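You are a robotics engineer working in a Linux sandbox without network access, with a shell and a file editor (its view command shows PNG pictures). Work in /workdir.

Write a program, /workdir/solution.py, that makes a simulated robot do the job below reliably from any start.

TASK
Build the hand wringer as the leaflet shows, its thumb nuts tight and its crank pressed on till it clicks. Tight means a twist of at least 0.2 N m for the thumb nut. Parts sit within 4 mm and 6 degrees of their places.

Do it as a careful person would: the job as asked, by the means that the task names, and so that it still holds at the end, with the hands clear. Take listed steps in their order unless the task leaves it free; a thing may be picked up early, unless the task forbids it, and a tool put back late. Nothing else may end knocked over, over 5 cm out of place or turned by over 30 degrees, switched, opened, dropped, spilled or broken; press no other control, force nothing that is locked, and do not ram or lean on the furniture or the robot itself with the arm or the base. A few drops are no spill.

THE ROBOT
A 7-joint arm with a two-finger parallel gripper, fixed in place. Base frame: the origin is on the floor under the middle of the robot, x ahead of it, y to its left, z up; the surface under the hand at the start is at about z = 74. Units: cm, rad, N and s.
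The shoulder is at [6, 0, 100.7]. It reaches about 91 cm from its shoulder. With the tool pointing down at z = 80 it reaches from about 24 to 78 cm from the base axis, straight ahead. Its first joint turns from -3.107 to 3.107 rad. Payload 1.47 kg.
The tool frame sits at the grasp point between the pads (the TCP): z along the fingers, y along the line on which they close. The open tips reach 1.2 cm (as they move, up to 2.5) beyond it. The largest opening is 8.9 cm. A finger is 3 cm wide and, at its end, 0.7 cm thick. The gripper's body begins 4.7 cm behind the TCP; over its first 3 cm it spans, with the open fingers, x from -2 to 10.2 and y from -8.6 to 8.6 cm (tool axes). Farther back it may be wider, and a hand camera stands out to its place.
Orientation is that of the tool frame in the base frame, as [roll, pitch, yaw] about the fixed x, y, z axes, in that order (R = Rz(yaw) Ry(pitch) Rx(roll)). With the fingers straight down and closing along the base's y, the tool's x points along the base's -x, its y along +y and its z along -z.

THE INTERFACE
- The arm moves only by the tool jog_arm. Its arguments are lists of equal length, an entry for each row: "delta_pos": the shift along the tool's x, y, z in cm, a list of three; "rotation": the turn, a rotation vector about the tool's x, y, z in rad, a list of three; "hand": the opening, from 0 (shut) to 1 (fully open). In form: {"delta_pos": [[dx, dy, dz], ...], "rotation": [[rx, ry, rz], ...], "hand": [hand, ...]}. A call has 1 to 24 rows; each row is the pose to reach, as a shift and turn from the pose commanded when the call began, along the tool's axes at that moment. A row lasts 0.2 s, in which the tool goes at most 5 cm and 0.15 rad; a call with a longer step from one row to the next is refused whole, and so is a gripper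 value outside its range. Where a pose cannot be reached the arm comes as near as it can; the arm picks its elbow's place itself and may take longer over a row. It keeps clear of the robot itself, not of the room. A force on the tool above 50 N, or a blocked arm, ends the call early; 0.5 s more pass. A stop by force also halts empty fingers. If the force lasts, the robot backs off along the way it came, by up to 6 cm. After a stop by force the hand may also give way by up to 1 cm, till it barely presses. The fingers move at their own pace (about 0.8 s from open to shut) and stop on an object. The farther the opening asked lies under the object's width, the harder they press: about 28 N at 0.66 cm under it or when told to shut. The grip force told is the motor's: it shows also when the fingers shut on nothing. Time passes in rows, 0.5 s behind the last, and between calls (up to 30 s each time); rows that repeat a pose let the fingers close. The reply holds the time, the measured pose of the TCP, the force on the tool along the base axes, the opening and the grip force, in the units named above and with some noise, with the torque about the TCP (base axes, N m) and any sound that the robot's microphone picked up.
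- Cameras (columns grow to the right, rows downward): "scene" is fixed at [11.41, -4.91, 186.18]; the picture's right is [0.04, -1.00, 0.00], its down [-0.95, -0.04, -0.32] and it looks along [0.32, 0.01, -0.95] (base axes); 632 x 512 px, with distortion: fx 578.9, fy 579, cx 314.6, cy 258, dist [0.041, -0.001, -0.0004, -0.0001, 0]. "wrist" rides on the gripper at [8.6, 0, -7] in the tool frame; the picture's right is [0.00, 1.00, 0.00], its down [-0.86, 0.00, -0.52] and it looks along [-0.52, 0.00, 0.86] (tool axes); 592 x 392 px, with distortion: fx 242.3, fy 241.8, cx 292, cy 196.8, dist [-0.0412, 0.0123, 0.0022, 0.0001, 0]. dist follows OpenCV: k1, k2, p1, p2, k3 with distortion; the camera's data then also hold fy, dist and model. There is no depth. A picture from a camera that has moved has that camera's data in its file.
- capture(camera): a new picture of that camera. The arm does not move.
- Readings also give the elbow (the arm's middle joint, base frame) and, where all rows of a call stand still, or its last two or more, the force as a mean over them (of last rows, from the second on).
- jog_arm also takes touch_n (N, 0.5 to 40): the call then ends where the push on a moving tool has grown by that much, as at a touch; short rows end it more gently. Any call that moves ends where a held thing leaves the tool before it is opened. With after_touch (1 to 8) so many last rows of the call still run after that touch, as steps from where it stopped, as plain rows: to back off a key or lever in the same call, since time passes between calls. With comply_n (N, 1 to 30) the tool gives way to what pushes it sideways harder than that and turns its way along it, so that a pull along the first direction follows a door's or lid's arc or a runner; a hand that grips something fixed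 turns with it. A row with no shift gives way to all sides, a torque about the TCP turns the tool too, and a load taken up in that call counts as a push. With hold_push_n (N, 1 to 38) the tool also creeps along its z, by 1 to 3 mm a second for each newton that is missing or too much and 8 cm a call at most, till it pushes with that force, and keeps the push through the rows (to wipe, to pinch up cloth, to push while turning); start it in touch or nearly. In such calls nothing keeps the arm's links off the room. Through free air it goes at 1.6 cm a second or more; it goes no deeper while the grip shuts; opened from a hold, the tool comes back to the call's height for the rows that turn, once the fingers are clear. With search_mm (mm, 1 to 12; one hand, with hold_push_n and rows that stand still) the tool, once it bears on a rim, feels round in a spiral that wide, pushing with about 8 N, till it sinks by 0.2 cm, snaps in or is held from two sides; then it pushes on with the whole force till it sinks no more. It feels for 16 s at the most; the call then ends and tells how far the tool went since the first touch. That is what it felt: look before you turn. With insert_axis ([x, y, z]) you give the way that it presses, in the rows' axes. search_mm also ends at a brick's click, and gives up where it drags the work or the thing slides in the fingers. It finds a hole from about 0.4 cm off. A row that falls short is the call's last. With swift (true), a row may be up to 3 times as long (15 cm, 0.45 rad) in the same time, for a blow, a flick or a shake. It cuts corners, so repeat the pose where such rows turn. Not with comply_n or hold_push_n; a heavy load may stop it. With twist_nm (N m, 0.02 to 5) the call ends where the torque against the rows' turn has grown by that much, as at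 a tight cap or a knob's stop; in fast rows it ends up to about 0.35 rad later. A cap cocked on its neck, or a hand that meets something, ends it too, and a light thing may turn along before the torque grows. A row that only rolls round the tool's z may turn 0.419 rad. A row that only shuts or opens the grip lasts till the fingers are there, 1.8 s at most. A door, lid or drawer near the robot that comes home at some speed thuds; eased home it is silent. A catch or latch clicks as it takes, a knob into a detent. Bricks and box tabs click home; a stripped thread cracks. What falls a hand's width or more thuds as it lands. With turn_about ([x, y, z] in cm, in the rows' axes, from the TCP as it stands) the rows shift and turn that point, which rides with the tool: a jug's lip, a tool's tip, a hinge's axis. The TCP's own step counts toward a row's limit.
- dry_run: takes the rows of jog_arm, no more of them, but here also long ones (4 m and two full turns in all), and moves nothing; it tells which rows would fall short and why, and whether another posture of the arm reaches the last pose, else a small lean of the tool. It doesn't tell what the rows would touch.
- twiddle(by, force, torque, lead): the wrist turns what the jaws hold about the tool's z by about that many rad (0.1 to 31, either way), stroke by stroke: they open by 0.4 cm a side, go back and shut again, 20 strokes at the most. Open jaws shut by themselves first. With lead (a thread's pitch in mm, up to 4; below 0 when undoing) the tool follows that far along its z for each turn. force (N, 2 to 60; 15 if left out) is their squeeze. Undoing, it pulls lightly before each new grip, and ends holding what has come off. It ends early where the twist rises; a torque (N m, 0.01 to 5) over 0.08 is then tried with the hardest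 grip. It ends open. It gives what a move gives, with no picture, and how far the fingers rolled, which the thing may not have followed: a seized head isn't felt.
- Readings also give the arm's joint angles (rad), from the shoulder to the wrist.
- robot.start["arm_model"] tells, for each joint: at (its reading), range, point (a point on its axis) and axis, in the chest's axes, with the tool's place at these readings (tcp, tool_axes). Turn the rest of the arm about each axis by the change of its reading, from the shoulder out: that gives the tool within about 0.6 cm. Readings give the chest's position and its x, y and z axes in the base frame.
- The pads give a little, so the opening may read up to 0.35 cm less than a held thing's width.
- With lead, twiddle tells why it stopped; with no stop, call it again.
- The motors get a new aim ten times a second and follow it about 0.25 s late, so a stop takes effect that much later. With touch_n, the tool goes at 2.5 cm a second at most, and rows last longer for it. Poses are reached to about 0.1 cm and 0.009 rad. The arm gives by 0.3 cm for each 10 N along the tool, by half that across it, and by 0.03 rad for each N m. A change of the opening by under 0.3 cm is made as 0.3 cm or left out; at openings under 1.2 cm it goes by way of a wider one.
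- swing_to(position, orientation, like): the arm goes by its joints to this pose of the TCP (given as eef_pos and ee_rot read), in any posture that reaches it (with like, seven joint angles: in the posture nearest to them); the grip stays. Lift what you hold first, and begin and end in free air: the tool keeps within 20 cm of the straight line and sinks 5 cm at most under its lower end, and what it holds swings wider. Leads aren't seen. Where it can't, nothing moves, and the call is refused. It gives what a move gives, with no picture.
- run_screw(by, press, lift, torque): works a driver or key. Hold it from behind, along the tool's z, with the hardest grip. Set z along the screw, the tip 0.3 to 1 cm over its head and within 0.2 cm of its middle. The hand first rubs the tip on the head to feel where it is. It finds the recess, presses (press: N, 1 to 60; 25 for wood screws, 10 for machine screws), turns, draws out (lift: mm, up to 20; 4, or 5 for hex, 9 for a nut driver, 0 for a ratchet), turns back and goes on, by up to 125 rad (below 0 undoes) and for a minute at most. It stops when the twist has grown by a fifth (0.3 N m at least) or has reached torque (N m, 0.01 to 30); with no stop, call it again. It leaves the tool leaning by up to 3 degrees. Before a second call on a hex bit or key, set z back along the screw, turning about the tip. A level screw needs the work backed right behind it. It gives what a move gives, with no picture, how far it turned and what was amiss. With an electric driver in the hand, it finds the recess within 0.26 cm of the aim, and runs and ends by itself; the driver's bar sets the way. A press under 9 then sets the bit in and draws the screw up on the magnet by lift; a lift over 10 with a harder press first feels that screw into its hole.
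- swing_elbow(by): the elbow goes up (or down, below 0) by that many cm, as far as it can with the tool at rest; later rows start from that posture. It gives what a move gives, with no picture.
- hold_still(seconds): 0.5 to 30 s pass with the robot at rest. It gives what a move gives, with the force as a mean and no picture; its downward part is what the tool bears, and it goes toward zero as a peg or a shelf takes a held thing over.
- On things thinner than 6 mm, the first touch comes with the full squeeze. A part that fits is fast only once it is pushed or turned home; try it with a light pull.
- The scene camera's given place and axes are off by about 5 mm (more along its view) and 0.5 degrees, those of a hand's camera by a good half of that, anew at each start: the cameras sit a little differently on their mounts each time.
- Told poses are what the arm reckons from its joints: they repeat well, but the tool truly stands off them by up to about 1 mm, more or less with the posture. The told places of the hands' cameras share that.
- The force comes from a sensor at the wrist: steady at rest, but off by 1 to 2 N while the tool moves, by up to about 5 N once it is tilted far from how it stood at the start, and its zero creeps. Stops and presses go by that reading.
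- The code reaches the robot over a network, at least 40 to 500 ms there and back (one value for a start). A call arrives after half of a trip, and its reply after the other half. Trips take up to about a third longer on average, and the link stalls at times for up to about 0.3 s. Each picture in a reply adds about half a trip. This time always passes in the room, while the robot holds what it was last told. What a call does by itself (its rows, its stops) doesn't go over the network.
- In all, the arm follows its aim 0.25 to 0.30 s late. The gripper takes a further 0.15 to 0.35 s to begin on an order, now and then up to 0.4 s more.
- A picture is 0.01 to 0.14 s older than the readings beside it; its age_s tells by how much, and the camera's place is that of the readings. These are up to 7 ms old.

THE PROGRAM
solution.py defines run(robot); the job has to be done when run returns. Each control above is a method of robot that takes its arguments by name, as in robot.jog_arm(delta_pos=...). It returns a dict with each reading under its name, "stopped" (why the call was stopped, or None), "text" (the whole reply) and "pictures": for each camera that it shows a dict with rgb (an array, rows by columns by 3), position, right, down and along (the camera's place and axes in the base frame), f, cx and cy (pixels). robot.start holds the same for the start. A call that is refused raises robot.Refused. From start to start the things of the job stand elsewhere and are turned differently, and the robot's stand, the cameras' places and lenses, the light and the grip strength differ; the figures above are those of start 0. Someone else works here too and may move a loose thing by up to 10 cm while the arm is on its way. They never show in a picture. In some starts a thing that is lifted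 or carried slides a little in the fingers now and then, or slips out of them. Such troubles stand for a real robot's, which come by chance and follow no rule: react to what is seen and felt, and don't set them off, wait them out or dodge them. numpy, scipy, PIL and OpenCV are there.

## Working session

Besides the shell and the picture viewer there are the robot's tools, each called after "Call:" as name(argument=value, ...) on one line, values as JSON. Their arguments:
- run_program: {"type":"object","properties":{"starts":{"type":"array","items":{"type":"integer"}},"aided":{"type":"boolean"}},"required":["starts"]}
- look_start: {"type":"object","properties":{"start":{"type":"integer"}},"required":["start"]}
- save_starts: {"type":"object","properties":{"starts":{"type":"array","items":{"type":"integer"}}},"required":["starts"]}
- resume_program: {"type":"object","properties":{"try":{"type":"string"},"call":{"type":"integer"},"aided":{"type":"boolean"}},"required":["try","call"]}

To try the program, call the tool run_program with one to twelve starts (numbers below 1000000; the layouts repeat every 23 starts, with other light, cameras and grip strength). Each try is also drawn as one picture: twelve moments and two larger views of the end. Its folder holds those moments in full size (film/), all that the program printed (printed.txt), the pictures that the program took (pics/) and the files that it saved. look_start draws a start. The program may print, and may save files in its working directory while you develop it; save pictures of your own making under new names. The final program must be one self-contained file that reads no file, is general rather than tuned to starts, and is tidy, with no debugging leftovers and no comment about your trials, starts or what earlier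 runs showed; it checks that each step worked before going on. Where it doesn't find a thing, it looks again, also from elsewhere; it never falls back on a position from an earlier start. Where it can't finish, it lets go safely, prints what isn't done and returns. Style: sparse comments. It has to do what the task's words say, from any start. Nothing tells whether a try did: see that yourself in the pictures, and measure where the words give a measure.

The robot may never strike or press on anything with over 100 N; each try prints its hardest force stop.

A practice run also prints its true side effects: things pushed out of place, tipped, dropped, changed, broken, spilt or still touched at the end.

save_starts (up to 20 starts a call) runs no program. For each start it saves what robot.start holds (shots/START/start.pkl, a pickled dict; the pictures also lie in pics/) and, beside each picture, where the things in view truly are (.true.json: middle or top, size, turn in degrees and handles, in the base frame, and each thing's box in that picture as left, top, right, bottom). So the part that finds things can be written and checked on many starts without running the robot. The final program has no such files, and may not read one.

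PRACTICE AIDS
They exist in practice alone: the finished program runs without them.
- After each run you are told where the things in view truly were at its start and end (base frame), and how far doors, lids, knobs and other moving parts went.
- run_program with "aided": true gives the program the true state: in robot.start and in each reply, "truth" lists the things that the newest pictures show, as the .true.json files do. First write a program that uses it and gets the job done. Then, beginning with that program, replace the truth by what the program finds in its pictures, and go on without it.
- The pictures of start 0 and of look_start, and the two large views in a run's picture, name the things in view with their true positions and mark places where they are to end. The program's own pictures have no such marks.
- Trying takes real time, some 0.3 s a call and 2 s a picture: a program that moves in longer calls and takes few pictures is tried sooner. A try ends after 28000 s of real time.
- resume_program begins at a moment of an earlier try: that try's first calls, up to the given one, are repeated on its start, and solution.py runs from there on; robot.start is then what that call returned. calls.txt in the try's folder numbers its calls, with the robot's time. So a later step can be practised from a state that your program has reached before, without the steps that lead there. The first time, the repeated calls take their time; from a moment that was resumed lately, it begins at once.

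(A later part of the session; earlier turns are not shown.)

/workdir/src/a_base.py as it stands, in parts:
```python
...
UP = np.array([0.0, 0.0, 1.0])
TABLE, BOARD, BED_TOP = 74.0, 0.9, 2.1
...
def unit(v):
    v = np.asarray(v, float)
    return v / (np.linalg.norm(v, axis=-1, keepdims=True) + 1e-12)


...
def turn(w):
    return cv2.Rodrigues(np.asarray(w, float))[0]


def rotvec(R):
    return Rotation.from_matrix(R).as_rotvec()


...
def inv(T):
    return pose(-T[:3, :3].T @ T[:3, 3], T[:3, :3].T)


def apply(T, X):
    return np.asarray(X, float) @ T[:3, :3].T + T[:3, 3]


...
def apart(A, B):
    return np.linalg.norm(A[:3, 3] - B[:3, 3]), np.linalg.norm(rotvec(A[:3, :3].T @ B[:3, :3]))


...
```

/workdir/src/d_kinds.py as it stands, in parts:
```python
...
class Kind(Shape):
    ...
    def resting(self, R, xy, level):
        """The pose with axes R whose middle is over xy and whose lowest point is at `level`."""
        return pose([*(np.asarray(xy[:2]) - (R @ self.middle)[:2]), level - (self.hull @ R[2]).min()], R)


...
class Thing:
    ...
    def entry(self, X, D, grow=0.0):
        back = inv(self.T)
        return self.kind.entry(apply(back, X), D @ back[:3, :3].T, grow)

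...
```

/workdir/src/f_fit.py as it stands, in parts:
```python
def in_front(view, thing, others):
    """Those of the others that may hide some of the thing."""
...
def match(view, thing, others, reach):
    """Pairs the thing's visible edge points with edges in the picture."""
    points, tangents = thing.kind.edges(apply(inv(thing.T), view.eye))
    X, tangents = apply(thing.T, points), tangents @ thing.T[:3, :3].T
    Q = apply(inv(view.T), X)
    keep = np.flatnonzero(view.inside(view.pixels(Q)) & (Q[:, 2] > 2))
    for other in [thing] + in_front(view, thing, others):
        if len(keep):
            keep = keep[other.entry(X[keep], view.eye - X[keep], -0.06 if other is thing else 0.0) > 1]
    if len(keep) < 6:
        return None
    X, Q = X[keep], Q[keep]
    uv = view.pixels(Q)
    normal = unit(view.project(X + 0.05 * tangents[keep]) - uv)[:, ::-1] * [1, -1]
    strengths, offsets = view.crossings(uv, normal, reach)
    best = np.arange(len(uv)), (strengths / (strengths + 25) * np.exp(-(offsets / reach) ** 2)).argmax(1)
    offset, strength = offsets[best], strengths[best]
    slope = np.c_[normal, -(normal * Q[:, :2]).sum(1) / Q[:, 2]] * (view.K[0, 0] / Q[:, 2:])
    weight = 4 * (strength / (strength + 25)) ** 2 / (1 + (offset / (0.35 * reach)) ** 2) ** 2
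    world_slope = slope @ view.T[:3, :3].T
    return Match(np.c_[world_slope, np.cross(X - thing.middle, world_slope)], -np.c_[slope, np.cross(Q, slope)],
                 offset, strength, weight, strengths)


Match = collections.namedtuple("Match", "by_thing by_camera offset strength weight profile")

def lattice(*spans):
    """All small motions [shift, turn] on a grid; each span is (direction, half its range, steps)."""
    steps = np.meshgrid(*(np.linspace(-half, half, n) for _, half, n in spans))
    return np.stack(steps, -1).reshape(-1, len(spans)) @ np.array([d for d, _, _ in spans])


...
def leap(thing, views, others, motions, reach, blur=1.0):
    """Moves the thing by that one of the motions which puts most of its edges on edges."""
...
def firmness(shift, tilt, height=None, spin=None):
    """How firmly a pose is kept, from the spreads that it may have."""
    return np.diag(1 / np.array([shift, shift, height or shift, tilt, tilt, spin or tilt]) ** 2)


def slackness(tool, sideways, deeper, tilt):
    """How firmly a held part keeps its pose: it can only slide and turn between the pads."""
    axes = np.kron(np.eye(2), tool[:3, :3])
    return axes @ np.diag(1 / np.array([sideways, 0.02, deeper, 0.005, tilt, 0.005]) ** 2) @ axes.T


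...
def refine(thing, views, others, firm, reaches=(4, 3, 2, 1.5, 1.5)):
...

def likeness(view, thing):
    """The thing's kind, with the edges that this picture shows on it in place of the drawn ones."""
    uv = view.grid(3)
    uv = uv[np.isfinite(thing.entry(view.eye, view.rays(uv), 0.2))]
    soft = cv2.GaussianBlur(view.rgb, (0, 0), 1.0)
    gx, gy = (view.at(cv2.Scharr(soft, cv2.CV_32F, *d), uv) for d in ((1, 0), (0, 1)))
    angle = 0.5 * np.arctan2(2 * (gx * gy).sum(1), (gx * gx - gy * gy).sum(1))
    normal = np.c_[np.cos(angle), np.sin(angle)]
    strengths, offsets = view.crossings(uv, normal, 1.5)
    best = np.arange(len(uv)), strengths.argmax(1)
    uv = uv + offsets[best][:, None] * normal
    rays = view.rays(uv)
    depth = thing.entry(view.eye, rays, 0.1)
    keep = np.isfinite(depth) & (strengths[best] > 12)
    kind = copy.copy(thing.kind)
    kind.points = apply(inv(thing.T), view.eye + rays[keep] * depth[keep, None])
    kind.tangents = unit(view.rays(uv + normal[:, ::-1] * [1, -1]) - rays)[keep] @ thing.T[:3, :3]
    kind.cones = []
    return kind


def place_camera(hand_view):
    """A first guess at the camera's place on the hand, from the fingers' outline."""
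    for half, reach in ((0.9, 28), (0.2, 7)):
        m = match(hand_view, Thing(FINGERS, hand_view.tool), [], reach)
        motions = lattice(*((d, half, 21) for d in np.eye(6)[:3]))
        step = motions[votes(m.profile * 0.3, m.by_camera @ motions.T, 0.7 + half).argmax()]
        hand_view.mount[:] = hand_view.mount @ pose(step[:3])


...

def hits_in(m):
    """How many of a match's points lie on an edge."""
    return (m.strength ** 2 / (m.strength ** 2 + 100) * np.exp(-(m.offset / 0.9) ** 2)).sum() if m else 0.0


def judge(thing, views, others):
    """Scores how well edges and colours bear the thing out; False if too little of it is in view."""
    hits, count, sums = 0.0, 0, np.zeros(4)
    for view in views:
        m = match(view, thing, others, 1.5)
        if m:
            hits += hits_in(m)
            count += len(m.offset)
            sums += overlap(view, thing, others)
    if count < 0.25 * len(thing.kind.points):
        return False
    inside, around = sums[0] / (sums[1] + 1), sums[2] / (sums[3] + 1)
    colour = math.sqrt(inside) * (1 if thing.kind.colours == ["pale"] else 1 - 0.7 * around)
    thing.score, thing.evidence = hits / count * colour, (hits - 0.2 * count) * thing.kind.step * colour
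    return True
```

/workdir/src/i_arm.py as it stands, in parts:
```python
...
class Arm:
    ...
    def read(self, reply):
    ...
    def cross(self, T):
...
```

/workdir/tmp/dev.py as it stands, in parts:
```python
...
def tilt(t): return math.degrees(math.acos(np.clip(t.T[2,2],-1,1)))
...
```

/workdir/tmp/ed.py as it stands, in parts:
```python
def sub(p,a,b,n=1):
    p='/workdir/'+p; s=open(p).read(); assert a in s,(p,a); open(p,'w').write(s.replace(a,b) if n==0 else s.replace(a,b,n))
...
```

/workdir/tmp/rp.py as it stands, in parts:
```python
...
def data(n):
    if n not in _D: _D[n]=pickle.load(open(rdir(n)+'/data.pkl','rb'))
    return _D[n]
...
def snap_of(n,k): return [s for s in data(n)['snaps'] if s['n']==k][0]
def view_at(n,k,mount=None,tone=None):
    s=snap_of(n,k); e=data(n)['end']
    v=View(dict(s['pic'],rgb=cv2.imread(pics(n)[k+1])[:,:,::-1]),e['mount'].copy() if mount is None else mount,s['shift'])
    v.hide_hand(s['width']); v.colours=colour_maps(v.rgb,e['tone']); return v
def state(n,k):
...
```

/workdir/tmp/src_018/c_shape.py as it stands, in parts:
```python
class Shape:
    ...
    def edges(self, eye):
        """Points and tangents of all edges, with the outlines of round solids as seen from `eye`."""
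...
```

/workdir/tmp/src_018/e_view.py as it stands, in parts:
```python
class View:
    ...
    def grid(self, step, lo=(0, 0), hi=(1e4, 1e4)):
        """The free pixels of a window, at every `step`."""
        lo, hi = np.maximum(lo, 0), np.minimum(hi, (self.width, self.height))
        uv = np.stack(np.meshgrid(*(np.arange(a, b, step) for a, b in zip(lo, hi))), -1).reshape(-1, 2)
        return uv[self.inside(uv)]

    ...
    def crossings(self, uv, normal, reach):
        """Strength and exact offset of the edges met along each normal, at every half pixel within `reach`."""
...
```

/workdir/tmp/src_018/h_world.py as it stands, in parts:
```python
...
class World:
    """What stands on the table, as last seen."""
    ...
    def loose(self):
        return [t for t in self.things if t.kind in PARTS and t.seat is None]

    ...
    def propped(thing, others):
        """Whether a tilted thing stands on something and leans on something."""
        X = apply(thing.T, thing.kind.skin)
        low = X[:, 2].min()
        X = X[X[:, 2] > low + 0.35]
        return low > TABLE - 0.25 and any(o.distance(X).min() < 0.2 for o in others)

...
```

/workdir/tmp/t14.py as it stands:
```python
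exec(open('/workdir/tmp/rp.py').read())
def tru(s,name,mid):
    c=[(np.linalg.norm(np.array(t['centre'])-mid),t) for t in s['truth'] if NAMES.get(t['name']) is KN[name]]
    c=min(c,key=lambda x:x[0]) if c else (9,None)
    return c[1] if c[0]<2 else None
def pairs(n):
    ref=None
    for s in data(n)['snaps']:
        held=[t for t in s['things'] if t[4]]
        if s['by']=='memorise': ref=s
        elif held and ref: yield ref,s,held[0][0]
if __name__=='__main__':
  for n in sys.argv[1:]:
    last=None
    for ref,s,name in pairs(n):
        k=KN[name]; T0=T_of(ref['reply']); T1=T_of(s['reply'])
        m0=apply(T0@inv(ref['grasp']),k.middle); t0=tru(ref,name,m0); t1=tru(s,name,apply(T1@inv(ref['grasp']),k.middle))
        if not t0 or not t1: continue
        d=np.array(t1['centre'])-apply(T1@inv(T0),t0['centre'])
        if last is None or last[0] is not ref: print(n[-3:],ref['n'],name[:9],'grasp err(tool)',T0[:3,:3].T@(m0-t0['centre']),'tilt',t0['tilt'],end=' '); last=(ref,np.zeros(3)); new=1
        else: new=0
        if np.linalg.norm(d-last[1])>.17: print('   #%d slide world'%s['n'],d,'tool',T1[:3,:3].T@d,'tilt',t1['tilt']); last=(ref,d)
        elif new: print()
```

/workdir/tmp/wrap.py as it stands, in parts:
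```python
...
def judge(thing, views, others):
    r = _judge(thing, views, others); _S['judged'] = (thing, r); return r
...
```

```bash
cd /workdir; ls runs/023_start7/film; python3 -c "
import cv2,glob,numpy as np
f=sorted(glob.glob('runs/023_start7/film/*.png')); ims=[cv2.imread(f[i]) for i in (0,3)]; print(ims[0].shape); cv2.imwrite('tmp/o.png',np.hstack(ims))"; export OMP_NUM_THREADS=1; python3 - <<'E'
exec(open('/workdir/tmp/rp.py').read())
Q=[]
for d in glob.glob('/workdir/runs/02[01]_start*')+glob.glob('/workdir/runs/018*'):
    try: D=data(os.path.basename(d))
    except Exception as e: continue
    Q+=[s['reply']['joint angles'] for s in D['snaps']]+[D['start']['joint angles']]
Q=np.array(Q); print(len(Q),Q.min(0),Q.max(0)); print(Q[Q[:,1]<-.62][:,:4].round(1).tolist())
E
```

```text
00_0s.png
01_5s.png
02_5s.png
03_11s.png
04_16s.png
05_22s.png
06_22s.png
07_29s.png
08_34s.png
09_40s.png
10_40s.png
11_40s.png
(400, 640, 3)
2241 [-2.13 -1.96 -2.05  0.68 -1.08 -0.19 -2.6 ] [1.85 1.22 1.14 2.83 1.66 2.18 2.71]
[[0.8, -0.8, 0.1, 2.5], [1.1, -0.8, -0.1, 2.5], [0.8, -0.7, 0.1, 2.5], [1.1, -0.7, -0.1, 2.5], [1.1, -0.6, -0.6, 2.2], [-1.8, -1.3, 0.9, 2.8], [-1.7, -1.2, 0.9, 2.8], [-2.1, -1.0, 0.9, 2.7], [-1.8, -1.1, 0.9, 2.7], [-1.6, -1.2, 1.0, 2.7], [-1.3, -1.3, 1.0, 2.7], [-1.1, -1.5, 1.0, 2.7], [-1.0, -2.0, 0.9, 2.7], [0.8, -0.7, 0.3, 2.8], [0.2, -0.7, 0.5, 2.8], [-0.0, -0.7, 0.4, 2.8], [-0.3, -0.7, 0.4, 2.8], [-1.5, -0.9, 0.8, 2.8], [-1.8, -0.8, 0.8, 2.8], [0.7, -0.8, 0.1, 2.5], [0.9, -0.8, -0.1, 2.5], [-1.7, -0.8, 1.0, 2.0], [-0.0, -0.8, -0.1, 2.7], [-1.6, -1.0, 0.7, 2.8], [0.3, -0.8, 0.0, 2.8], [0.5, -0.8, -0.2, 2.7], [0.1, -0.8, 0.2, 2.7], [0.6, -0.9, -0.3, 2.7], [0.1, -0.8, 0.2, 2.8], [0.6, -0.9, -0.3, 2.7], [0.0, -0.9, 0.3, 2.7], [0.6, -0.9, -0.3, 2.8], [0.0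, -0.9, 0.3, 2.7], [0.6, -0.9, -0.3, 2.7], [0.1, -0.8, 0.2, 2.8], [0.6, -0.9, -0.3, 2.7], [0.1, -0.9, 0.2, 2.8], [0.6, -0.9, -0.3, 2.7], [0.1, -0.8, 0.2, 2.7], [0.6, -0.8, -0.2, 2.7], [0.3, -0.8, 0.0, 2.6], [0.3, -0.8, 0.0, 2.6], [0.3, -0.8, 0.0, 2.7], [0.2, -0.8, 0.0, 2.7], [0.3, -0.7, 0.0, 2.6], [0.3, -0.7, 0.0, 2.6], [0.3, -0.7, 0.0, 2.6], [0.4, -0.7, -0.0, 2.7], [0.4, -0.7, -0.0, 2.7], [0.7, -0.8, -0.0, 2.7], [0.6, -0.8, 0.0, 2.7], [1.5, -0.6, -0.8, 2.8], [0.0, -0.7, 0.3, 2.8], [0.8, -0.8, 0.7, 2.8], [0.5, -0.8, 0.6, 2.8], [0.3, -0.7, 0.5, 2.8], [0.0, -0.7, 0.4, 2.8], [-0.3, -0.7, 0.4, 2.8], [0.0, -0.7, 0.3, 2.8], [-1.7, -0.9, 1.1, 2.2], [-1.5, -1.2, 0.9, 2.4], [-0.2, -0.9, 0.1, 2.6], [0.2, -0.9, -0.1, 2.6], [0.2, -0.6, -0.1, 2.5], [0.1, -0.9, 0.1, 2.6], [0.4, -0.9, -0.1, 2.6], [0.0, -0.9, 0.1, 2.6], [0.4, -0.9, -0.1, 2.6], [0.2, -0.7, -0.0, 2.5], [0.3, -0.7, 0.0, 2.5], [0.7, -1.0, 0.1, 2.6], [1.1, -1.0, -0.1, 2.6], [-1.9, -0.9, 0.6, 2.8], [0.0, -0.8, 0.1, 2.6], [0.3, -0.9, -0.1, 2.6], [1.8, -0.8, -1.3, 2.0]]
```

View /workdir/tmp/o.png

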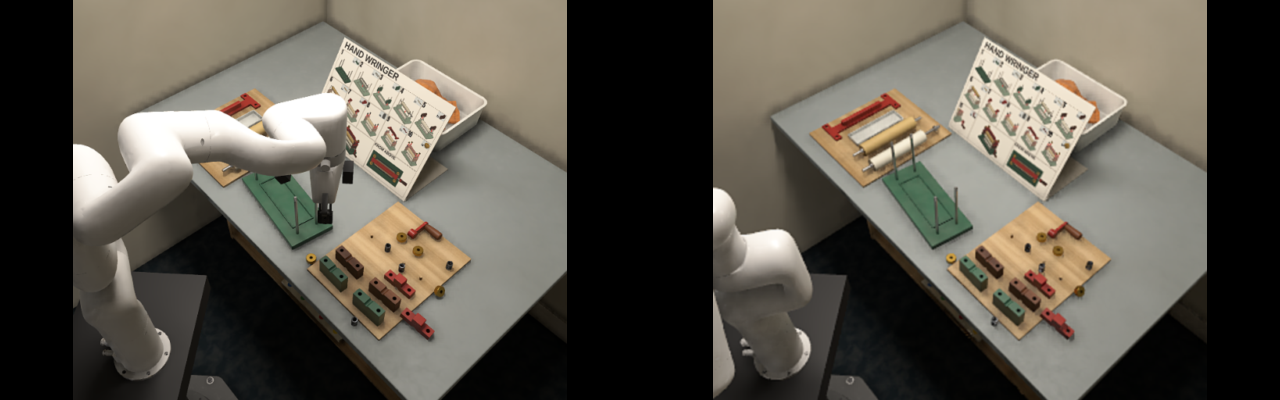

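```bash
cd /workdir; export OMP_NUM_THREADS=1 OPENBLAS_NUM_THREADS=1; cp -r src tmp/src_021; cat > tmp/t32.py <<'E'
__name__='x'
exec(open('/workdir/tmp/t14.py').read())
def leanings(thing):
    kind=thing.kind; X=apply(thing.T,kind.hull); low=X[:,2].min()
    ways=[a for a in thing.T[:3,:3].T if abs(a[2])<0.5]
    for axis,angle in itertools.product(ways,(0.12,-0.12,0.28,-0.28)):
        R=turn(axis*angle)@thing.T[:3,:3]
        for level in (TABLE,TABLE+BOARD):
            if level<low+0.5: yield Thing(kind,kind.resting(R,thing.middle,level))
def looks(n):
    S=data(n)['snaps']
    for i,s in enumerate(S):
        if s['by']=='confirm' and S[i-1]['by']=='visit' and S[i-2]['by']=='visit':
            j=state(n,s['n']); P=apply(j.arm.T,(0,0,7))
            t=min(j.world.loose(),key=lambda t:np.linalg.norm((t.middle-P)[:2])+9*(t.kind is not STEPS[len(STEPS)-s['todo']][0]))
            yield j,t,[view_at(n,S[k]['n']) for k in (i-2,i-1)],s
if sys.argv[1]!='-':
 for n in sys.argv[1:]:
  for j,t,views,s in looks(n):
    tr=tru(s,t.kind.name,t.middle) or tru(snap_of(n,s['n']-1),t.kind.name,t.middle)
    others=[o for o in j.world.things if o is not t]; judge(t,views,others); t0=time.time(); res=[]
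    for g in leanings(t):
        refine(g,views,others,firmness(1.0,0.3,0.5,0.2),(7,5,4,3,2,1.5))
        if judge(g,views,others): res.append(g)
    if not res: continue
    b=max(res,key=lambda g:g.score); d=apart(b.T,t.T)
    tt=tr and min(tr['tilt'],abs(90-tr['tilt']),180-tr['tilt'])
    if b.score>t.score+.02 and d[1]>.03 or (tt or 0)>1:
        print(n[-3:],s['n'],t.kind.name[:8],'true',tr and tr['tilt'],'was %.1f s%.2f'%(tilt(t),t.score),tr and t.middle-tr['centre'],'best %.1f s%.2f'%(tilt(b),b.score),tr and b.middle-tr['centre'],'propped',World.propped(b,others),'%.1fs'%(time.time()-t0))
E
ls -d runs/018* runs/02[01]* | xargs -n1 basename | xargs -P2 -n1 python3 tmp/t32.py 2>&1 | cut -c1-170
```

```text
230 12 drip pan true 0 was 0.1 s0.75 [ 0.02  0.09 -0.03] best 8.3 s0.79 [ 0.03  0.05 -0.23] propped True 0.7s
230 37 drip pan true 0 was 0.3 s0.47 [ 0.54 -0.45  1.1 ] best 2.0 s0.59 [ 0.33 -0.19 -0.  ] propped False 0.6s
230 50 drip pan true 0 was 0.3 s0.49 [ 1.03 -0.09  1.18] best 2.1 s0.62 [ 0.61 -0.04  0.52] propped False 0.6s
236 12 drip pan true 0 was 0.1 s0.74 [ 0.05 -0.    0.03] best 6.3 s0.81 [ 0.07  0.   -0.1 ] propped True 0.7s
233 54 idle rol true 90 was 0.0 s0.42 [-0.27  0.01 -0.04] best 16.0 s0.54 [-0.1  -0.01 -0.07] propped False 0.8s
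233 102 thumb nu true 14 was 14.0 s0.67 [-0.07  0.08 -0.02] best 14.2 s0.67 [-0.07  0.08 -0.02] propped True 0.2s
233 131 crank true None was 90.1 s0.47 None best 92.8 s0.50 None propped False 0.8s
Traceback (most recent call last):
  File "/workdir/tmp/t32.py", line 19, in <module>
    for j,t,views,s in looks(n):
                       ~~~~~^^^
  File "/workdir/tmp/t32.py", line 11, in looks
    S=data(n)['snaps']
      ~~~~^^^
  File "<string>", line 7, in data
FileNotFoundError: [Errno 2] No such file or directory: '/workdir/runs/020_start236/data.pkl'
253 12 drip pan true 0 was 0.0 s0.54 [-0.02 -0.01 -0.03] best 9.8 s0.57 [ 0.   -0.02 -0.09] propped True 0.7s
253 19 drip pan true 0 was 0.0 s0.55 [-0.06 -0.08 -0.06] best 9.8 s0.58 [-0.06 -0.1  -0.11] propped True 0.6s
253 28 drip pan true 5 was 0.0 s0.49 [ 0.07 -0.07 -0.37] best 6.0 s0.50 [-0.01 -0.16 -1.58] propped True 0.6s
240 12 drip pan true 0 was 0.1 s0.74 [ 0.1  -0.01  0.02] best 8.7 s0.79 [ 0.13 -0.03 -0.17] propped True 0.7s
240 32 drive ro true 90 was 0.0 s0.58 [-0.09 -0.16  0.07] best 6.9 s0.63 [-0.13 -0.22  0.02] propped False 0.9s
240 52 idle rol true 90 was 0.1 s0.57 [-0.1  -0.08 -0.  ] best 16.0 s0.65 [0.01 0.03 0.01] propped False 0.6s
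240 78 spring true 0 was 0.0 s0.49 [-0.03  0.01 -0.1 ] best 13.6 s0.52 [-0.01 -0.04 -0.65] propped True 0.3s
240 90 spring true 0 was 0.0 s0.49 [-0.03 -0.05 -0.09] best 2.1 s0.51 [-0.04 -0.03 -0.22] propped False 0.2s
240 111 thumb nu true None was 0.0 s0.61 None best 3.0 s0.64 None propped False 0.4s
240 135 crank true None was 90.0 s0.46 None best 89.1 s0.52 None propped False 0.6s
255 54 idle rol true 90 was 0.0 s0.47 [ 0.04  0.06 -0.05] best 6.9 s0.50 [ 0.06  0.03 -0.18] propped False 0.5s
255 133 crank true None was 90.1 s0.45 None best 91.3 s0.51 None propped False 0.7s
254 66 pressure true 7 was 3.9 s0.41 [ 0.17 -0.07 -0.2 ] best 7.3 s0.67 [ 0.1  -0.04  0.38] propped False 0.3s
254 72 spring true 0 was 0.0 s0.53 [ 0.06  0.02 -0.01] best 7.1 s0.58 [ 0.04 -0.04 -0.17] propped True 0.3s
254 115 thumb nu true None was 0.0 s0.55 None best 1.8 s0.58 None propped False 0.4s
254 121 thumb nu true None was 0.0 s0.55 None best 2.4 s0.63 None propped False 0.2s
254 139 crank true None was 90.0 s0.45 None best 89.9 s0.54 None propped False 0.6s
257 62 pressure true 7 was 0.1 s0.52 [-0.11 -0.01 -0.5 ] best 6.2 s0.67 [ 0.02  0.02 -0.05] propped True 0.3s
257 233 thumb nu true 180 was 180.0 s0.52 [ 0.06  0.05 -0.1 ] best 175.5 s0.55 [-0.01  0.08 -0.13] propped False 0.4s
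257 253 thumb nu true 180 was 2.5 s0.63 [ 0.06  0.04 -0.33] best 3.5 s0.65 [-0.12  0.04 -0.65] propped True 0.4s
258 42 wooden b true 10 was 8.9 s0.72 [ 0.06 -0.05  0.08] best 9.0 s0.72 [ 0.06 -0.05  0.08] propped True 0.2s
258 72 spring true 0 was 0.0 s0.58 [ 0.   -0.11 -0.08] best 4.2 s0.62 [ 0.07 -0.07  0.05] propped False 0.4s
258 103 thumb nu true None was 0.0 s0.59 None best 5.3 s0.61 None propped False 0.2s
258 109 thumb nu true None was 0.0 s0.63 None best 2.9 s0.67 None propped False 0.5s
258 127 crank true None was 90.0 s0.47 None best 91.9 s0.52 None propped False 0.6s
258 132 crank true None was 89.9 s0.46 None best 90.1 s0.48 None propped False 0.6s
260 65 pressure true 7 was 0.0 s0.39 [-0.16  0.06 -0.36] best 6.7 s0.67 [-0.08  0.01  0.2 ] propped False 0.3s
260 83 spring true 0 was 0.0 s0.54 [-0.09  0.03 -0.03] best 3.4 s0.59 [-0.13  0.02 -0.28] propped True 0.3s
259 74 spring true 0 was 0.0 s0.41 [-0.08 -0.05 -0.07] best 8.2 s0.44 [ 0.09 -0.    0.01] propped False 0.2s
259 110 thumb nu true 0 was 0.0 s0.67 [0.09 0.   0.01] best 2.9 s0.69 [0.05 0.   0.04] propped False 0.4s
259 126 crank true None was 90.0 s0.44 None best 89.3 s0.50 None propped False 0.6s
259 131 crank true None was 89.9 s0.46 None best 90.1 s0.50 None propped False 0.6s
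261 12 drip pan true 0 was 0.1 s0.73 [0.05 0.04 0.01] best 10.3 s0.79 [ 0.07 -0.05 -0.25] propped True 0.6s
261 68 spring true 90 was 90.0 s0.50 [ 0.03 -0.04 -0.01] best 94.7 s0.53 [ 0.   -0.02 -0.12] propped False 0.2s
261 118 thumb nu true 14 was 11.4 s0.63 [ 0.04 -0.1   0.17] best 12.2 s0.63 [ 0.05 -0.09  0.1 ] propped True 0.2s
261 137 thumb nu true 90 was 89.8 s0.54 [ 0.08  0.02 -0.03] best 87.4 s0.57 [ 0.05 -0.01  0.01] propped False 0.4s
261 142 thumb nu true 90 was 89.9 s0.56 [ 0.01  0.04 -0.05] best 87.1 s0.58 [0.   0.02 0.02] propped False 0.4s
261 147 thumb nu true 90 was 90.0 s0.54 [ 0.06  0.   -0.02] best 87.0 s0.58 [ 0.05 -0.01  0.05] propped False 0.4s
261 152 thumb nu true 90 was 89.9 s0.55 [-0.01 -0.04 -0.03] best 86.2 s0.58 [-0.01 -0.04  0.06] propped False 0.4s
261 157 thumb nu true 90 was 90.0 s0.57 [ 0.05 -0.   -0.01] best 86.4 s0.59 [ 0.06 -0.03  0.16] propped False 0.4s
261 162 thumb nu true 90 was 90.2 s0.54 [0.08 0.02 0.  ] best 87.0 s0.58 [ 0.05 -0.    0.09] propped False 0.4s
261 167 thumb nu true 90 was 90.0 s0.55 [ 0.07 -0.02 -0.02] best 87.3 s0.58 [ 0.05 -0.04  0.03] propped False 0.4s
262 12 drip pan true 0 was 0.1 s0.77 [-0.14 -0.04 -0.04] best 8.8 s0.79 [-0.11 -0.09 -0.29] propped True 0.6s
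262 53 wooden b true 7 was 6.6 s0.64 [0.   0.11 0.06] best 6.6 s0.64 [0.   0.11 0.06] propped True 0.3s
262 149 crank true None was 90.1 s0.49 None best 91.9 s0.54 None propped False 0.7s
262 154 crank true None was 90.0 s0.48 None best 92.1 s0.52 None propped False 0.7s
262 159 crank true None was 90.1 s0.48 None best 92.8 s0.52 None propped False 0.7s
264 52 pedestal true 7 was 7.6 s0.70 [-0.01  0.09  0.11] best 7.7 s0.70 [-0.01  0.1   0.12] propped True 0.6s
265 38 wooden b true 9 was 8.4 s0.63 [-0.    0.03 -0.12] best 8.4 s0.63 [-0.    0.04 -0.11] propped True 0.3s
268 126 thumb nu true None was 0.0 s0.61 None best 3.5 s0.65 None propped False 0.4s
268 134 crank true None was 90.0 s0.45 None best 89.1 s0.49 None propped False 0.6s
268 139 crank true None was 89.9 s0.47 None best 93.1 s0.51 None propped False 0.6s
268 154 crank true None was 90.0 s0.49 None best 92.5 s0.51 None propped False 0.7s
268 169 crank true None was 90.0 s0.47 None best 92.6 s0.51 None propped False 0.6s
```

```bash
cd /workdir; export OMP_NUM_THREADS=1 OPENBLAS_NUM_THREADS=1; cat > tmp/t33.py <<'E'
__name__='x'
exec(open('/workdir/tmp/t14.py').read())
def likeness2(view, thing, others, drawn=False):
    uv = view.grid(3)
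    uv = uv[np.isfinite(thing.entry(view.eye, view.rays(uv), 0.2))]
    soft = cv2.GaussianBlur(view.rgb, (0, 0), 1.0)
    gx, gy = (view.at(cv2.Scharr(soft, cv2.CV_32F, *d), uv) for d in ((1, 0), (0, 1)))
    angle = 0.5 * np.arctan2(2 * (gx * gy).sum(1), (gx * gx - gy * gy).sum(1))
    normal = np.c_[np.cos(angle), np.sin(angle)]
    strengths, offsets = view.crossings(uv, normal, 1.5)
    best = np.arange(len(uv)), strengths.argmax(1)
    uv = uv + offsets[best][:, None] * normal
    rays = view.rays(uv)
    depth = thing.entry(view.eye, rays, 0.1)
    keep = np.isfinite(depth) & (strengths[best] > 12)
    for o in in_front(view,thing,others): keep &= o.entry(view.eye, rays, 0.25) > depth-0.6
    kind = copy.copy(thing.kind)
    kind.points = apply(inv(thing.T), view.eye + rays[keep] * depth[keep, None])
    kind.tangents = unit(view.rays(uv + normal[:, ::-1] * [1, -1]) - rays)[keep] @ thing.T[:3, :3]
    kind.cones = []
    return kind
def old(lk,T,view):
    (x, y, z), none = view.tool[:3, :3].T, np.zeros(3)
    steady, slid = Thing(lk, T), Thing(lk, T)
    for half in (1.0, 0.25):
        leap(slid, [view], [], lattice((np.r_[x, none], half, 17), (np.r_[z, none], half, 17),(np.r_[none, y], half * min(0.4, 1.5 / lk.radius), 13)),34 * half, 0.5 + half)
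    for guess in (steady, slid):
        refine(guess, [view], [], slackness(view.tool, 0.1, 0.2, 0.03), (3, 2, 1.5, 1.5))
        guess.score = hits_in(match(view, guess, [], 1.5)) / (len(lk.points) + 1)
    return slid if slid.score > steady.score + 0.1 else steady
def new(lk,T,view,kind,w=0.5,pen=0.05):
    (x, y, z), none = view.tool[:3, :3].T, np.zeros(3)
    pad=apply(view.tool,(0,0,1.5)); start=Thing(lk,T); pivot=np.r_[np.cross(y,start.middle-pad),y]; fall=np.r_[-unit(UP-y*y[2]),none]
    X,Z=np.r_[x,none],np.r_[z,none]; a=min(0.4, 1.5 / lk.radius)
    tries=[[],[lattice((pivot,a,41),(fall,.15,5))],[lattice((fall,1.0,41),(pivot,a/3,13))],[lattice((X,.4,11),(Z,.4,11),(pivot,a/2,15))],[lattice((X,1,17),(Z,1,17),(pivot,a,13))]]
    out=[]
    for i,t in enumerate(tries):
        g=Thing(lk,T)
        for m in t:
            leap(g,[view],[],m,34,1.0); leap(g,[view],[],lattice((X,.2,13),(Z,.2,13),(pivot,a/4,13)),8,.75)
        refine(g, [view], [], slackness(view.tool, 0.1, 0.2, 0.03), (3, 2, 1.5, 1.5))
        g.score = hits_in(match(view, g, [], 1.5)) / (len(lk.points) + 1)
        m=match(view,Thing(kind,g.T),[],1.5); g.drawn=hits_in(m)/(len(m.offset) if m else 1)
        d,an=np.linalg.norm(apply(g.T@inv(T),pad)-pad),apart(g.T,T)[1]
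        g.merit=(1-w)*g.score+w*g.drawn-pen*(d+3*an)-(0.03 if i else 0); g.i=i; out.append(g)
    return max(out,key=lambda g:g.merit),out
if __name__!='y':
 for n in sys.argv[1:]:
    seen=set()
    for ref,s,name in pairs(n):
        k=KN[name]; v0,v1=view_at(n,ref['n']),view_at(n,s['n']); j=state(n,ref['n'])
        t=Thing(k,v0.tool@inv(ref['grasp'])); others=[o for o in j.world.things if o is not j.arm.load]
        refine(t, [v0], [], slackness(v0.tool, 0.06, 0.06, 0.02), (3, 2, 1.5)); grasp=inv(t.T)@v0.tool
        m0=t.middle; T1=v1.tool@inv(grasp); m1=apply(T1,k.middle); t0=tru(ref,name,m0); t1=tru(s,name,m1); R=v1.tool[:3,:3]
        d=R.T@(np.array(t1['centre'])-apply(v1.tool@inv(v0.tool),t0['centre'])) if t0 and t1 else np.full(3,np.nan)
        key=(ref['n'],np.linalg.norm(d)>.17)
        if key in seen: continue
        seen.add(key)
        a=old(likeness(v0,t),T1,v1); t_=time.time(); b,al=new(likeness2(v0,t,others),T1,v1,k); t_=time.time()-t_
        mv=lambda g:(R.T@(g.middle-m1))[[0,2]]
        f=lambda g:'%.2f %s %5.1f t%.0f'%(g.score,mv(g),np.degrees(R[:,1]@rotvec(g.T[:3,:3]@T1[:3,:3].T)),tilt(g))
        bad=np.linalg.norm(mv(a)-mv(b))>.1 or apart(a.T,b.T)[1]>.03 or np.linalg.norm(mv(b)-d[[0,2]])>.25 or b.score<.3
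        print('BAD' if bad else 'ok ',n[-3:],s['n'],name[:8].ljust(8),'true',d[[0,2]],t1 and t1['tilt'],'|',f(a),'|',f(b),'d%.2f'%b.drawn,b.i)
E
ls -d runs/018* runs/021* | xargs -n1 basename | xargs -P2 -n1 python3 tmp/t33.py > tmp/t33.out 2>&1; grep -c ^ok tmp/t33.out; grep -v ^ok tmp/t33.out | cut -c1-150
```

```text
279
BAD 255 42 wooden b true [ 0.17 -0.11] 179 | 0.48 [-0.06  0.07]  -0.9 t1 | 0.48 [-0.06  0.07]  -0.9 t1 d0.46 0
BAD 254 22 pedestal true [0.04 0.01] 0 | 0.39 [-0.    0.01]  -0.2 t0 | 0.69 [-0.02  0.11]   8.7 t9 d0.76 3
BAD 254 100 bridge   true [-0.29 -0.05] 50 | 0.38 [-0.01 -0.03]  -0.0 t50 | 0.38 [-0.01 -0.03]  -0.0 t50 d0.65 0
BAD 257 64 pressure true [0.1  0.51] 5 | 0.43 [0.12 0.52]   1.3 t2 | 0.37 [0.04 0.32]  -2.9 t3 d0.60 1
BAD 257 96 spring   true [-0.03 -0.15] 0 | 0.54 [ 0.07 -0.05]   0.1 t0 | 0.70 [-0.03 -0.11]  -0.3 t0 d0.60 1
BAD 260 20 pedestal true [-0.17  0.24] 1 | 0.75 [ 0.03 -0.02]  -0.0 t0 | 0.75 [ 0.03 -0.02]  -0.0 t0 d0.53 0
BAD 260 25 pedestal true [ 0.17 -0.11] 1 | 0.61 [ 0.06 -0.05]  -0.0 t0 | 0.61 [ 0.25 -0.2 ]   0.2 t0 d0.49 3
BAD 260 49 wooden b true [0.28 0.  ] 1 | 0.66 [-0.02  0.  ]  -0.2 t0 | 0.66 [-0.02  0.  ]  -0.2 t0 d0.76 0
BAD 260 91 spring   true [-0.07  0.01] 1 | 0.59 [ 0.01 -0.02]  -1.0 t1 | 0.53 [0.08 0.28]  -9.3 t9 d0.63 2
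BAD 262 28 pedestal true [0.04 0.2 ] 3 | 0.36 [ 0.14 -0.1 ]   0.3 t0 | 0.45 [0.17 0.19]   3.5 t3 d0.73 2
BAD 264 30 pedestal true [0.31 0.12] 4 | 0.57 [-0.75  1.14]  12.6 t13 | 0.66 [0.33 0.09]   4.3 t4 d0.72 1
BAD 264 42 pedestal true [0.22 0.05] 3 | 0.61 [ 0.68 -0.12]  11.2 t11 | 0.75 [0.16 0.18]   3.6 t4 d0.71 3
BAD 265 34 drive ro true [-0.05 -0.05] 90 | 0.51 [ 0.01 -0.02]   0.5 t0 | 0.52 [ 0.01 -0.13]  -0.1 t0 d0.73 4
BAD 268 72 spring   true [-0.03  0.03] 0 | 0.69 [-0.02  0.01]   0.0 t0 | 0.70 [-0.08  0.09]   0.8 t1 d0.81 3
```

```bash
cd /workdir; export OMP_NUM_THREADS=1 OPENBLAS_NUM_THREADS=1; cat > tmp/t31.py <<'E'
import sys; sys.argv=['x']
exec(open('/workdir/tmp/t33.py').read())
ims=[]
for n,kk in (('021_start254',22),('021_start257',64)):
  for ref,s,name in pairs(n):
    if s['n']!=kk: continue
    k=KN[name]; v0,v1=view_at(n,ref['n']),view_at(n,s['n']); j=state(n,ref['n'])
    t=Thing(k,v0.tool@inv(ref['grasp'])); others=[o for o in j.world.things if o is not j.arm.load]
    refine(t, [v0], [], slackness(v0.tool, 0.06, 0.06, 0.02), (3, 2, 1.5)); grasp=inv(t.T)@v0.tool
    lk=likeness2(v0,t,others); b,al=new(lk,v1.tool@inv(grasp),v1,k)
    for g in al: print(g.i,'%.2f %.2f %.2f'%(g.score,g.drawn,g.merit),tilt(g),g.middle-al[0].middle)
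    print(tru(ref,name,t.middle),tilt(t))
    ims+=[big(v0,[],Thing(lk,t.T),3,(110,170)),big(v1,[],al[0],3,(110,170)),big(v1,[],b,3,(110,170))]
grid(ims,cols=3)
E
python3 tmp/t31.py
```

```text
0 0.59 0.69 0.64 0.10902534483352593 [0. 0. 0.]
1 0.59 0.75 0.63 0.1692215159118125 [0.14 0.08 0.02]
2 0.59 0.75 0.63 0.1692215159118125 [0.14 0.08 0.02]
3 0.69 0.76 0.64 8.877240023889069 [-0.08 -0.06 -0.09]
4 0.69 0.70 0.60 8.861658548706922 [-0.45 -0.28 -0.16]
{'name': 'pedestal block', 'centre': [45.1, 18.5, 77.4], 'size': [2.2, 8.2, 5.0], 'yaw': 43.0, 'tilt': 0, 'foot_top_z': [74.9, 79.9]} 0.45310265703460395
0 0.27 0.38 0.32 0.1408944551768297 [0. 0. 0.]
1 0.37 0.60 0.43 2.673447998160206 [ 0.01  0.02 -0.27]
2 0.43 0.49 0.40 1.5960298944121014 [-0.03  0.05 -0.48]
3 0.43 0.48 0.39 2.0432238903214857 [-0.03  0.05 -0.51]
4 0.43 0.47 0.39 0.839288444988502 [-0.02  0.05 -0.44]
{'name': 'pressure block', 'centre': [71.0, 19.4, 76.3], 'size': [2.2, 8.2, 3.6], 'yaw': 30.0, 'tilt': 7, 'foot_top_z': [74.0, 78.6]} 0.9893478321733845
```

View /workdir/tmp/o.png

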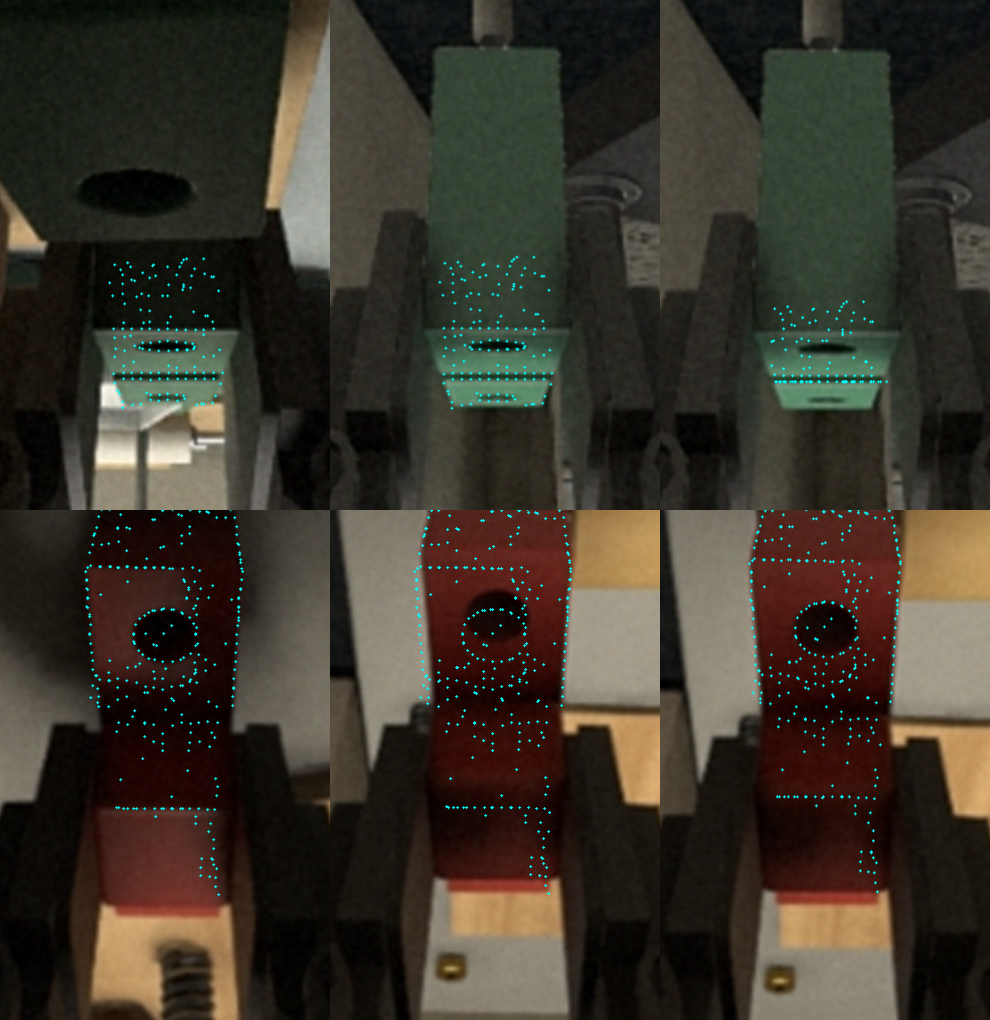

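```bash
cd /workdir; export OMP_NUM_THREADS=1 OPENBLAS_NUM_THREADS=1; cat tmp/ed.py; python3 - <<'E'
exec(open('/workdir/tmp/ed.py').read())
p='/workdir/src/f_fit.py'
sub(p,'''                 offset, strength, weight, strengths)''','''                 offset, strength, weight, strengths, uv + offset[:, None] * normal)''')
sub(p,'"by_thing by_camera offset strength weight profile")','"by_thing by_camera offset strength weight profile pixel")')
s=open(p).read(); a=s.index('def likeness('); b=s.index('def place_camera')
s=s[:a]+'''def likeness(view, thing, others):
    """The thing's kind, with the edges that this picture shows on it in place of the drawn ones."""
    uv = view.grid(3)
    uv = uv[np.isfinite(thing.entry(view.eye, view.rays(uv), 0.2))]
    soft = cv2.GaussianBlur(view.rgb, (0, 0), 0.8)
    gx, gy = (cv2.Scharr(soft, cv2.CV_32F, *d) for d in ((1, 0), (0, 1)))
    xx, yy, xy = (view.at(cv2.GaussianBlur(g.sum(2), (0, 0), 2.0), uv) for g in (gx * gx, gy * gy, gx * gy))
    angle, straight = 0.5 * np.arctan2(2 * xy, xx - yy), np.hypot(2 * xy, xx - yy) > 0.7 * (xx + yy)
    normal = np.c_[np.cos(angle), np.sin(angle)]
    strengths, offsets = view.crossings(uv, normal, 1.5)
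    best = np.arange(len(uv)), strengths.argmax(1)
    uv = uv + offsets[best][:, None] * normal
    rays = view.rays(uv)
    depth = thing.entry(view.eye, rays, 0.1)
    keep = np.isfinite(depth) & straight & (strengths[best] > 12)
    for other in in_front(view, thing, others):
        keep &= other.entry(view.eye, rays, 0.25) > depth - 0.6
    kind = copy.copy(thing.kind)
    kind.points = apply(inv(thing.T), view.eye + rays[keep] * depth[keep, None])
    kind.tangents = unit(view.rays(uv + normal[:, ::-1] * [1, -1]) - rays)[keep] @ thing.T[:3, :3]
    kind.cones = []
    return kind


def edges_met(view, thing):
    """In how many small cells of the picture the thing's edges lie on edges."""
    m = match(view, thing, [], 1.5)
    cells = np.zeros((view.width // 3 + 1, view.height // 3 + 1))
    if m:
        np.maximum.at(cells, tuple((m.pixel // 3).astype(int).T), hits(m))
    return cells.sum()


'''+s[b:]
s=s.replace('''def hits_in(m):
    """How many of a match's points lie on an edge."""
    return (m.strength ** 2 / (m.strength ** 2 + 100) * np.exp(-(m.offset / 0.9) ** 2)).sum() if m else 0.0
''','''def hits(m):
    """How well each of a match's points lies on an edge, from 0 to 1."""
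    return m.strength ** 2 / (m.strength ** 2 + 100) * np.exp(-(m.offset / 0.9) ** 2)
''').replace('''    hits, count, sums = 0.0, 0, np.zeros(4)''','''    met, count, sums = 0.0, 0, np.zeros(4)''').replace('hits += hits_in(m)','met += hits(m).sum()').replace('hits / count * colour, (hits - 0.2 * count)','met / count * colour, (met - 0.2 * count)')
open(p,'w').write(s)
E
cat > tmp/t33.py <<'E'
__name__='x'
exec(open('/workdir/tmp/t14.py').read())
def new(kinds,full,T,view):
    (x, y, z), none = view.tool[:3, :3].T, np.zeros(3); lk=kinds[0]
    pad=apply(view.tool,(0,0,1.5)); start=Thing(lk,T); pivot=np.r_[np.cross(y,start.middle-pad),y]; fall=np.r_[-unit(UP-y*y[2]),none]
    X,Z=np.r_[x,none],np.r_[z,none]; a=min(0.4, 1.5 / lk.radius)
    tries=[[],[lattice((pivot,a,41),(fall,.15,5))],[lattice((fall,1.0,41),(pivot,a/3,13))],[lattice((X,.4,11),(Z,.4,11),(pivot,a/2,15))],[lattice((X,1,17),(Z,1,17),(pivot,a,13))]]
    out=[]
    for i,t in enumerate(tries):
        g=Thing(lk,T)
        for m in t:
            leap(g,[view],[],m,34,1.0); leap(g,[view],[],lattice((X,.2,13),(Z,.2,13),(pivot,a/4,13)),8,.75)
        refine(g, [view], [], slackness(view.tool, 0.1, 0.2, 0.03), (3, 2, 1.5, 1.5))
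        g.parts=[edges_met(view,Thing(k,g.T))/(f+3) for k,f in zip(kinds,full)]
        g.score=g.parts[0]*.7+g.parts[1]*.3
        d,an=np.linalg.norm(apply(g.T@inv(T),pad)-pad),apart(g.T,T)[1]
        g.merit=g.score-.08*d-.6*an-(0.05 if i else 0); g.i=i; out.append(g)
    return max(out,key=lambda g:g.merit),out
if __name__!='y':
 for n in sys.argv[1:]:
    seen=set()
    for ref,s,name in pairs(n):
        k=KN[name]; v0,v1=view_at(n,ref['n']),view_at(n,s['n']); j=state(n,ref['n'])
        t=Thing(k,v0.tool@inv(ref['grasp'])); others=[o for o in j.world.things if o is not j.arm.load]
        refine(t, [v0], [], slackness(v0.tool, 0.06, 0.06, 0.02), (3, 2, 1.5)); grasp=inv(t.T)@v0.tool
        m0=t.middle; T1=v1.tool@inv(grasp); m1=apply(T1,k.middle); t0=tru(ref,name,m0); t1=tru(s,name,m1); R=v1.tool[:3,:3]
        d=R.T@(np.array(t1['centre'])-apply(v1.tool@inv(v0.tool),t0['centre'])) if t0 and t1 else np.full(3,np.nan)
        key=(ref['n'],np.linalg.norm(d)>.17)
        if key in seen: continue
        seen.add(key)
        kinds=[likeness(v0,t,others),k]; full=[edges_met(v0,Thing(x,t.T)) for x in kinds]
        b,al=new(kinds,full,T1,v1); a=al[0]
        mv=lambda g:(R.T@(g.middle-m1))[[0,2]]
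        f=lambda g:'%s %s %5.1f t%.0f'%(np.array(g.parts),mv(g),np.degrees(R[:,1]@rotvec(g.T[:3,:3]@T1[:3,:3].T)),tilt(g))
        bad=np.linalg.norm(mv(a)-mv(b))>.1 or apart(a.T,b.T)[1]>.03 or np.linalg.norm(mv(b)-d[[0,2]])>.25 or b.score<.5
        print('BAD' if bad else 'ok ',n[-3:],s['n'],name[:6].ljust(6),'%.0f'%full[0],d[[0,2]],t1 and t1['tilt'],'|',f(a),'|',f(b) if b.i else '',b.i)
E
ls -d runs/018* runs/021* | xargs -n1 basename | xargs -P2 -n1 python3 tmp/t33.py > tmp/t33.out 2>&1; grep -c ^ok tmp/t33.out; grep -v ^ok tmp/t33.out | sed 's/BAD //; s/  */ /g' | cut -c1-150
```

```text
def sub(p,a,b,n=1):
    p='/workdir/'+p; s=open(p).read(); assert a in s,(p,a); open(p,'w').write(s.replace(a,b) if n==0 else s.replace(a,b,n))
def between(p,a,b,new):
    p='/workdir/'+p; s=open(p).read(); i=s.index(a); j=s.index(b,i+1) if b else len(s); open(p,'w').write(s[:i]+new+s[j:])
0
Traceback (most recent call last):
 File "/workdir/tmp/t33.py", line 31, in <module>
 kinds=[likeness(v0,t,others),k]; full=[edges_met(v0,Thing(x,t.T)) for x in kinds]
 ~~~~~~~~^^^^^^^^^^^^^
TypeError: likeness() takes 2 positional arguments but 3 were given
Traceback (most recent call last):
 File "/workdir/tmp/t33.py", line 31, in <module>
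 kinds=[likeness(v0,t,others),k]; full=[edges_met(v0,Thing(x,t.T)) for x in kinds]
 ~~~~~~~~^^^^^^^^^^^^^
TypeError: likeness() takes 2 positional arguments but 3 were given
Traceback (most recent call last):
 File "/workdir/tmp/t33.py", line 31, in <module>
 kinds=[likeness(v0,t,others),k]; full=[edges_met(v0,Thing(x,t.T)) for x in kinds]
 ~~~~~~~~^^^^^^^^^^^^^
TypeError: likeness() takes 2 positional arguments but 3 were given
Traceback (most recent call last):
 File "/workdir/tmp/t33.py", line 31, in <module>
 kinds=[likeness(v0,t,others),k]; full=[edges_met(v0,Thing(x,t.T)) for x in kinds]
 ~~~~~~~~^^^^^^^^^^^^^
TypeError: likeness() takes 2 positional arguments but 3 were given
Traceback (most recent call last):
 File "/workdir/tmp/t33.py", line 31, in <module>
 kinds=[likeness(v0,t,others),k]; full=[edges_met(v0,Thing(x,t.T)) for x in kinds]
 ~~~~~~~~^^^^^^^^^^^^^
TypeError: likeness() takes 2 positional arguments but 3 were given
Traceback (most recent call last):
 File "/workdir/tmp/t33.py", line 31, in <module>
 kinds=[likeness(v0,t,others),k]; full=[edges_met(v0,Thing(x,t.T)) for x in kinds]
 ~~~~~~~~^^^^^^^^^^^^^
TypeError: likeness() takes 2 positional arguments but 3 were given
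Traceback (most recent call last):
 File "/workdir/tmp/t33.py", line 31, in <module>
 kinds=[likeness(v0,t,others),k]; full=[edges_met(v0,Thing(x,t.T)) for x in kinds]
 ~~~~~~~~^^^^^^^^^^^^^
TypeError: likeness() takes 2 positional arguments but 3 were given
Traceback (most recent call last):
 File "/workdir/tmp/t33.py", line 31, in <module>
 kinds=[likeness(v0,t,others),k]; full=[edges_met(v0,Thing(x,t.T)) for x in kinds]
 ~~~~~~~~^^^^^^^^^^^^^
TypeError: likeness() takes 2 positional arguments but 3 were given
Traceback (most recent call last):
 File "/workdir/tmp/t33.py", line 31, in <module>
 kinds=[likeness(v0,t,others),k]; full=[edges_met(v0,Thing(x,t.T)) for x in kinds]
 ~~~~~~~~^^^^^^^^^^^^^
TypeError: likeness() takes 2 positional arguments but 3 were given
Traceback (most recent call last):
 File "/workdir/tmp/t33.py", line 31, in <module>
 kinds=[likeness(v0,t,others),k]; full=[edges_met(v0,Thing(x,t.T)) for x in kinds]
 ~~~~~~~~^^^^^^^^^^^^^
TypeError: likeness() takes 2 positional arguments but 3 were given
Traceback (most recent call last):
 File "/workdir/tmp/t33.py", line 31, in <module>
 kinds=[likeness(v0,t,others),k]; full=[edges_met(v0,Thing(x,t.T)) for x in kinds]
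 ~~~~~~~~^^^^^^^^^^^^^
TypeError: likeness() takes 2 positional arguments but 3 were given
Traceback (most recent call last):
 File "/workdir/tmp/t33.py", line 31, in <module>
 kinds=[likeness(v0,t,others),k]; full=[edges_met(v0,Thing(x,t.T)) for x in kinds]
 ~~~~~~~~^^^^^^^^^^^^^
TypeError: likeness() takes 2 positional arguments but 3 were given
Traceback (most recent call last):
 File "/workdir/tmp/t33.py", line 31, in <module>
 kinds=[likeness(v0,t,others),k]; full=[edges_met(v0,Thing(x,t.T)) for x in kinds]
 ~~~~~~~~^^^^^^^^^^^^^
TypeError: likeness() takes 2 positional arguments but 3 were given
Traceback (most recent call last):
 File "/workdir/tmp/t33.py", line 31, in <module>
 kinds=[likeness(v0,t,others),k]; full=[edges_met(v0,Thing(x,t.T)) for x in kinds]
 ~~~~~~~~^^^^^^^^^^^^^
TypeError: likeness() takes 2 positional arguments but 3 were given
Traceback (most recent call last):
 File "/workdir/tmp/t33.py", line 31, in <module>
 kinds=[likeness(v0,t,others),k]; full=[edges_met(v0,Thing(x,t.T)) for x in kinds]
 ~~~~~~~~^^^^^^^^^^^^^
TypeError: likeness() takes 2 positional arguments but 3 were given
Traceback (most recent call last):
 File "/workdir/tmp/t33.py", line 31, in <module>
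 kinds=[likeness(v0,t,others),k]; full=[edges_met(v0,Thing(x,t.T)) for x in kinds]
 ~~~~~~~~^^^^^^^^^^^^^
TypeError: likeness() takes 2 positional arguments but 3 were givenTraceback (most recent call last):
  File "<stdin>", line 3, in <module>
  File "<string>", line 2, in sub
FileNotFoundError: [Errno 2] No such file or directory: '/workdir//workdir/src/f_fit.py'
```

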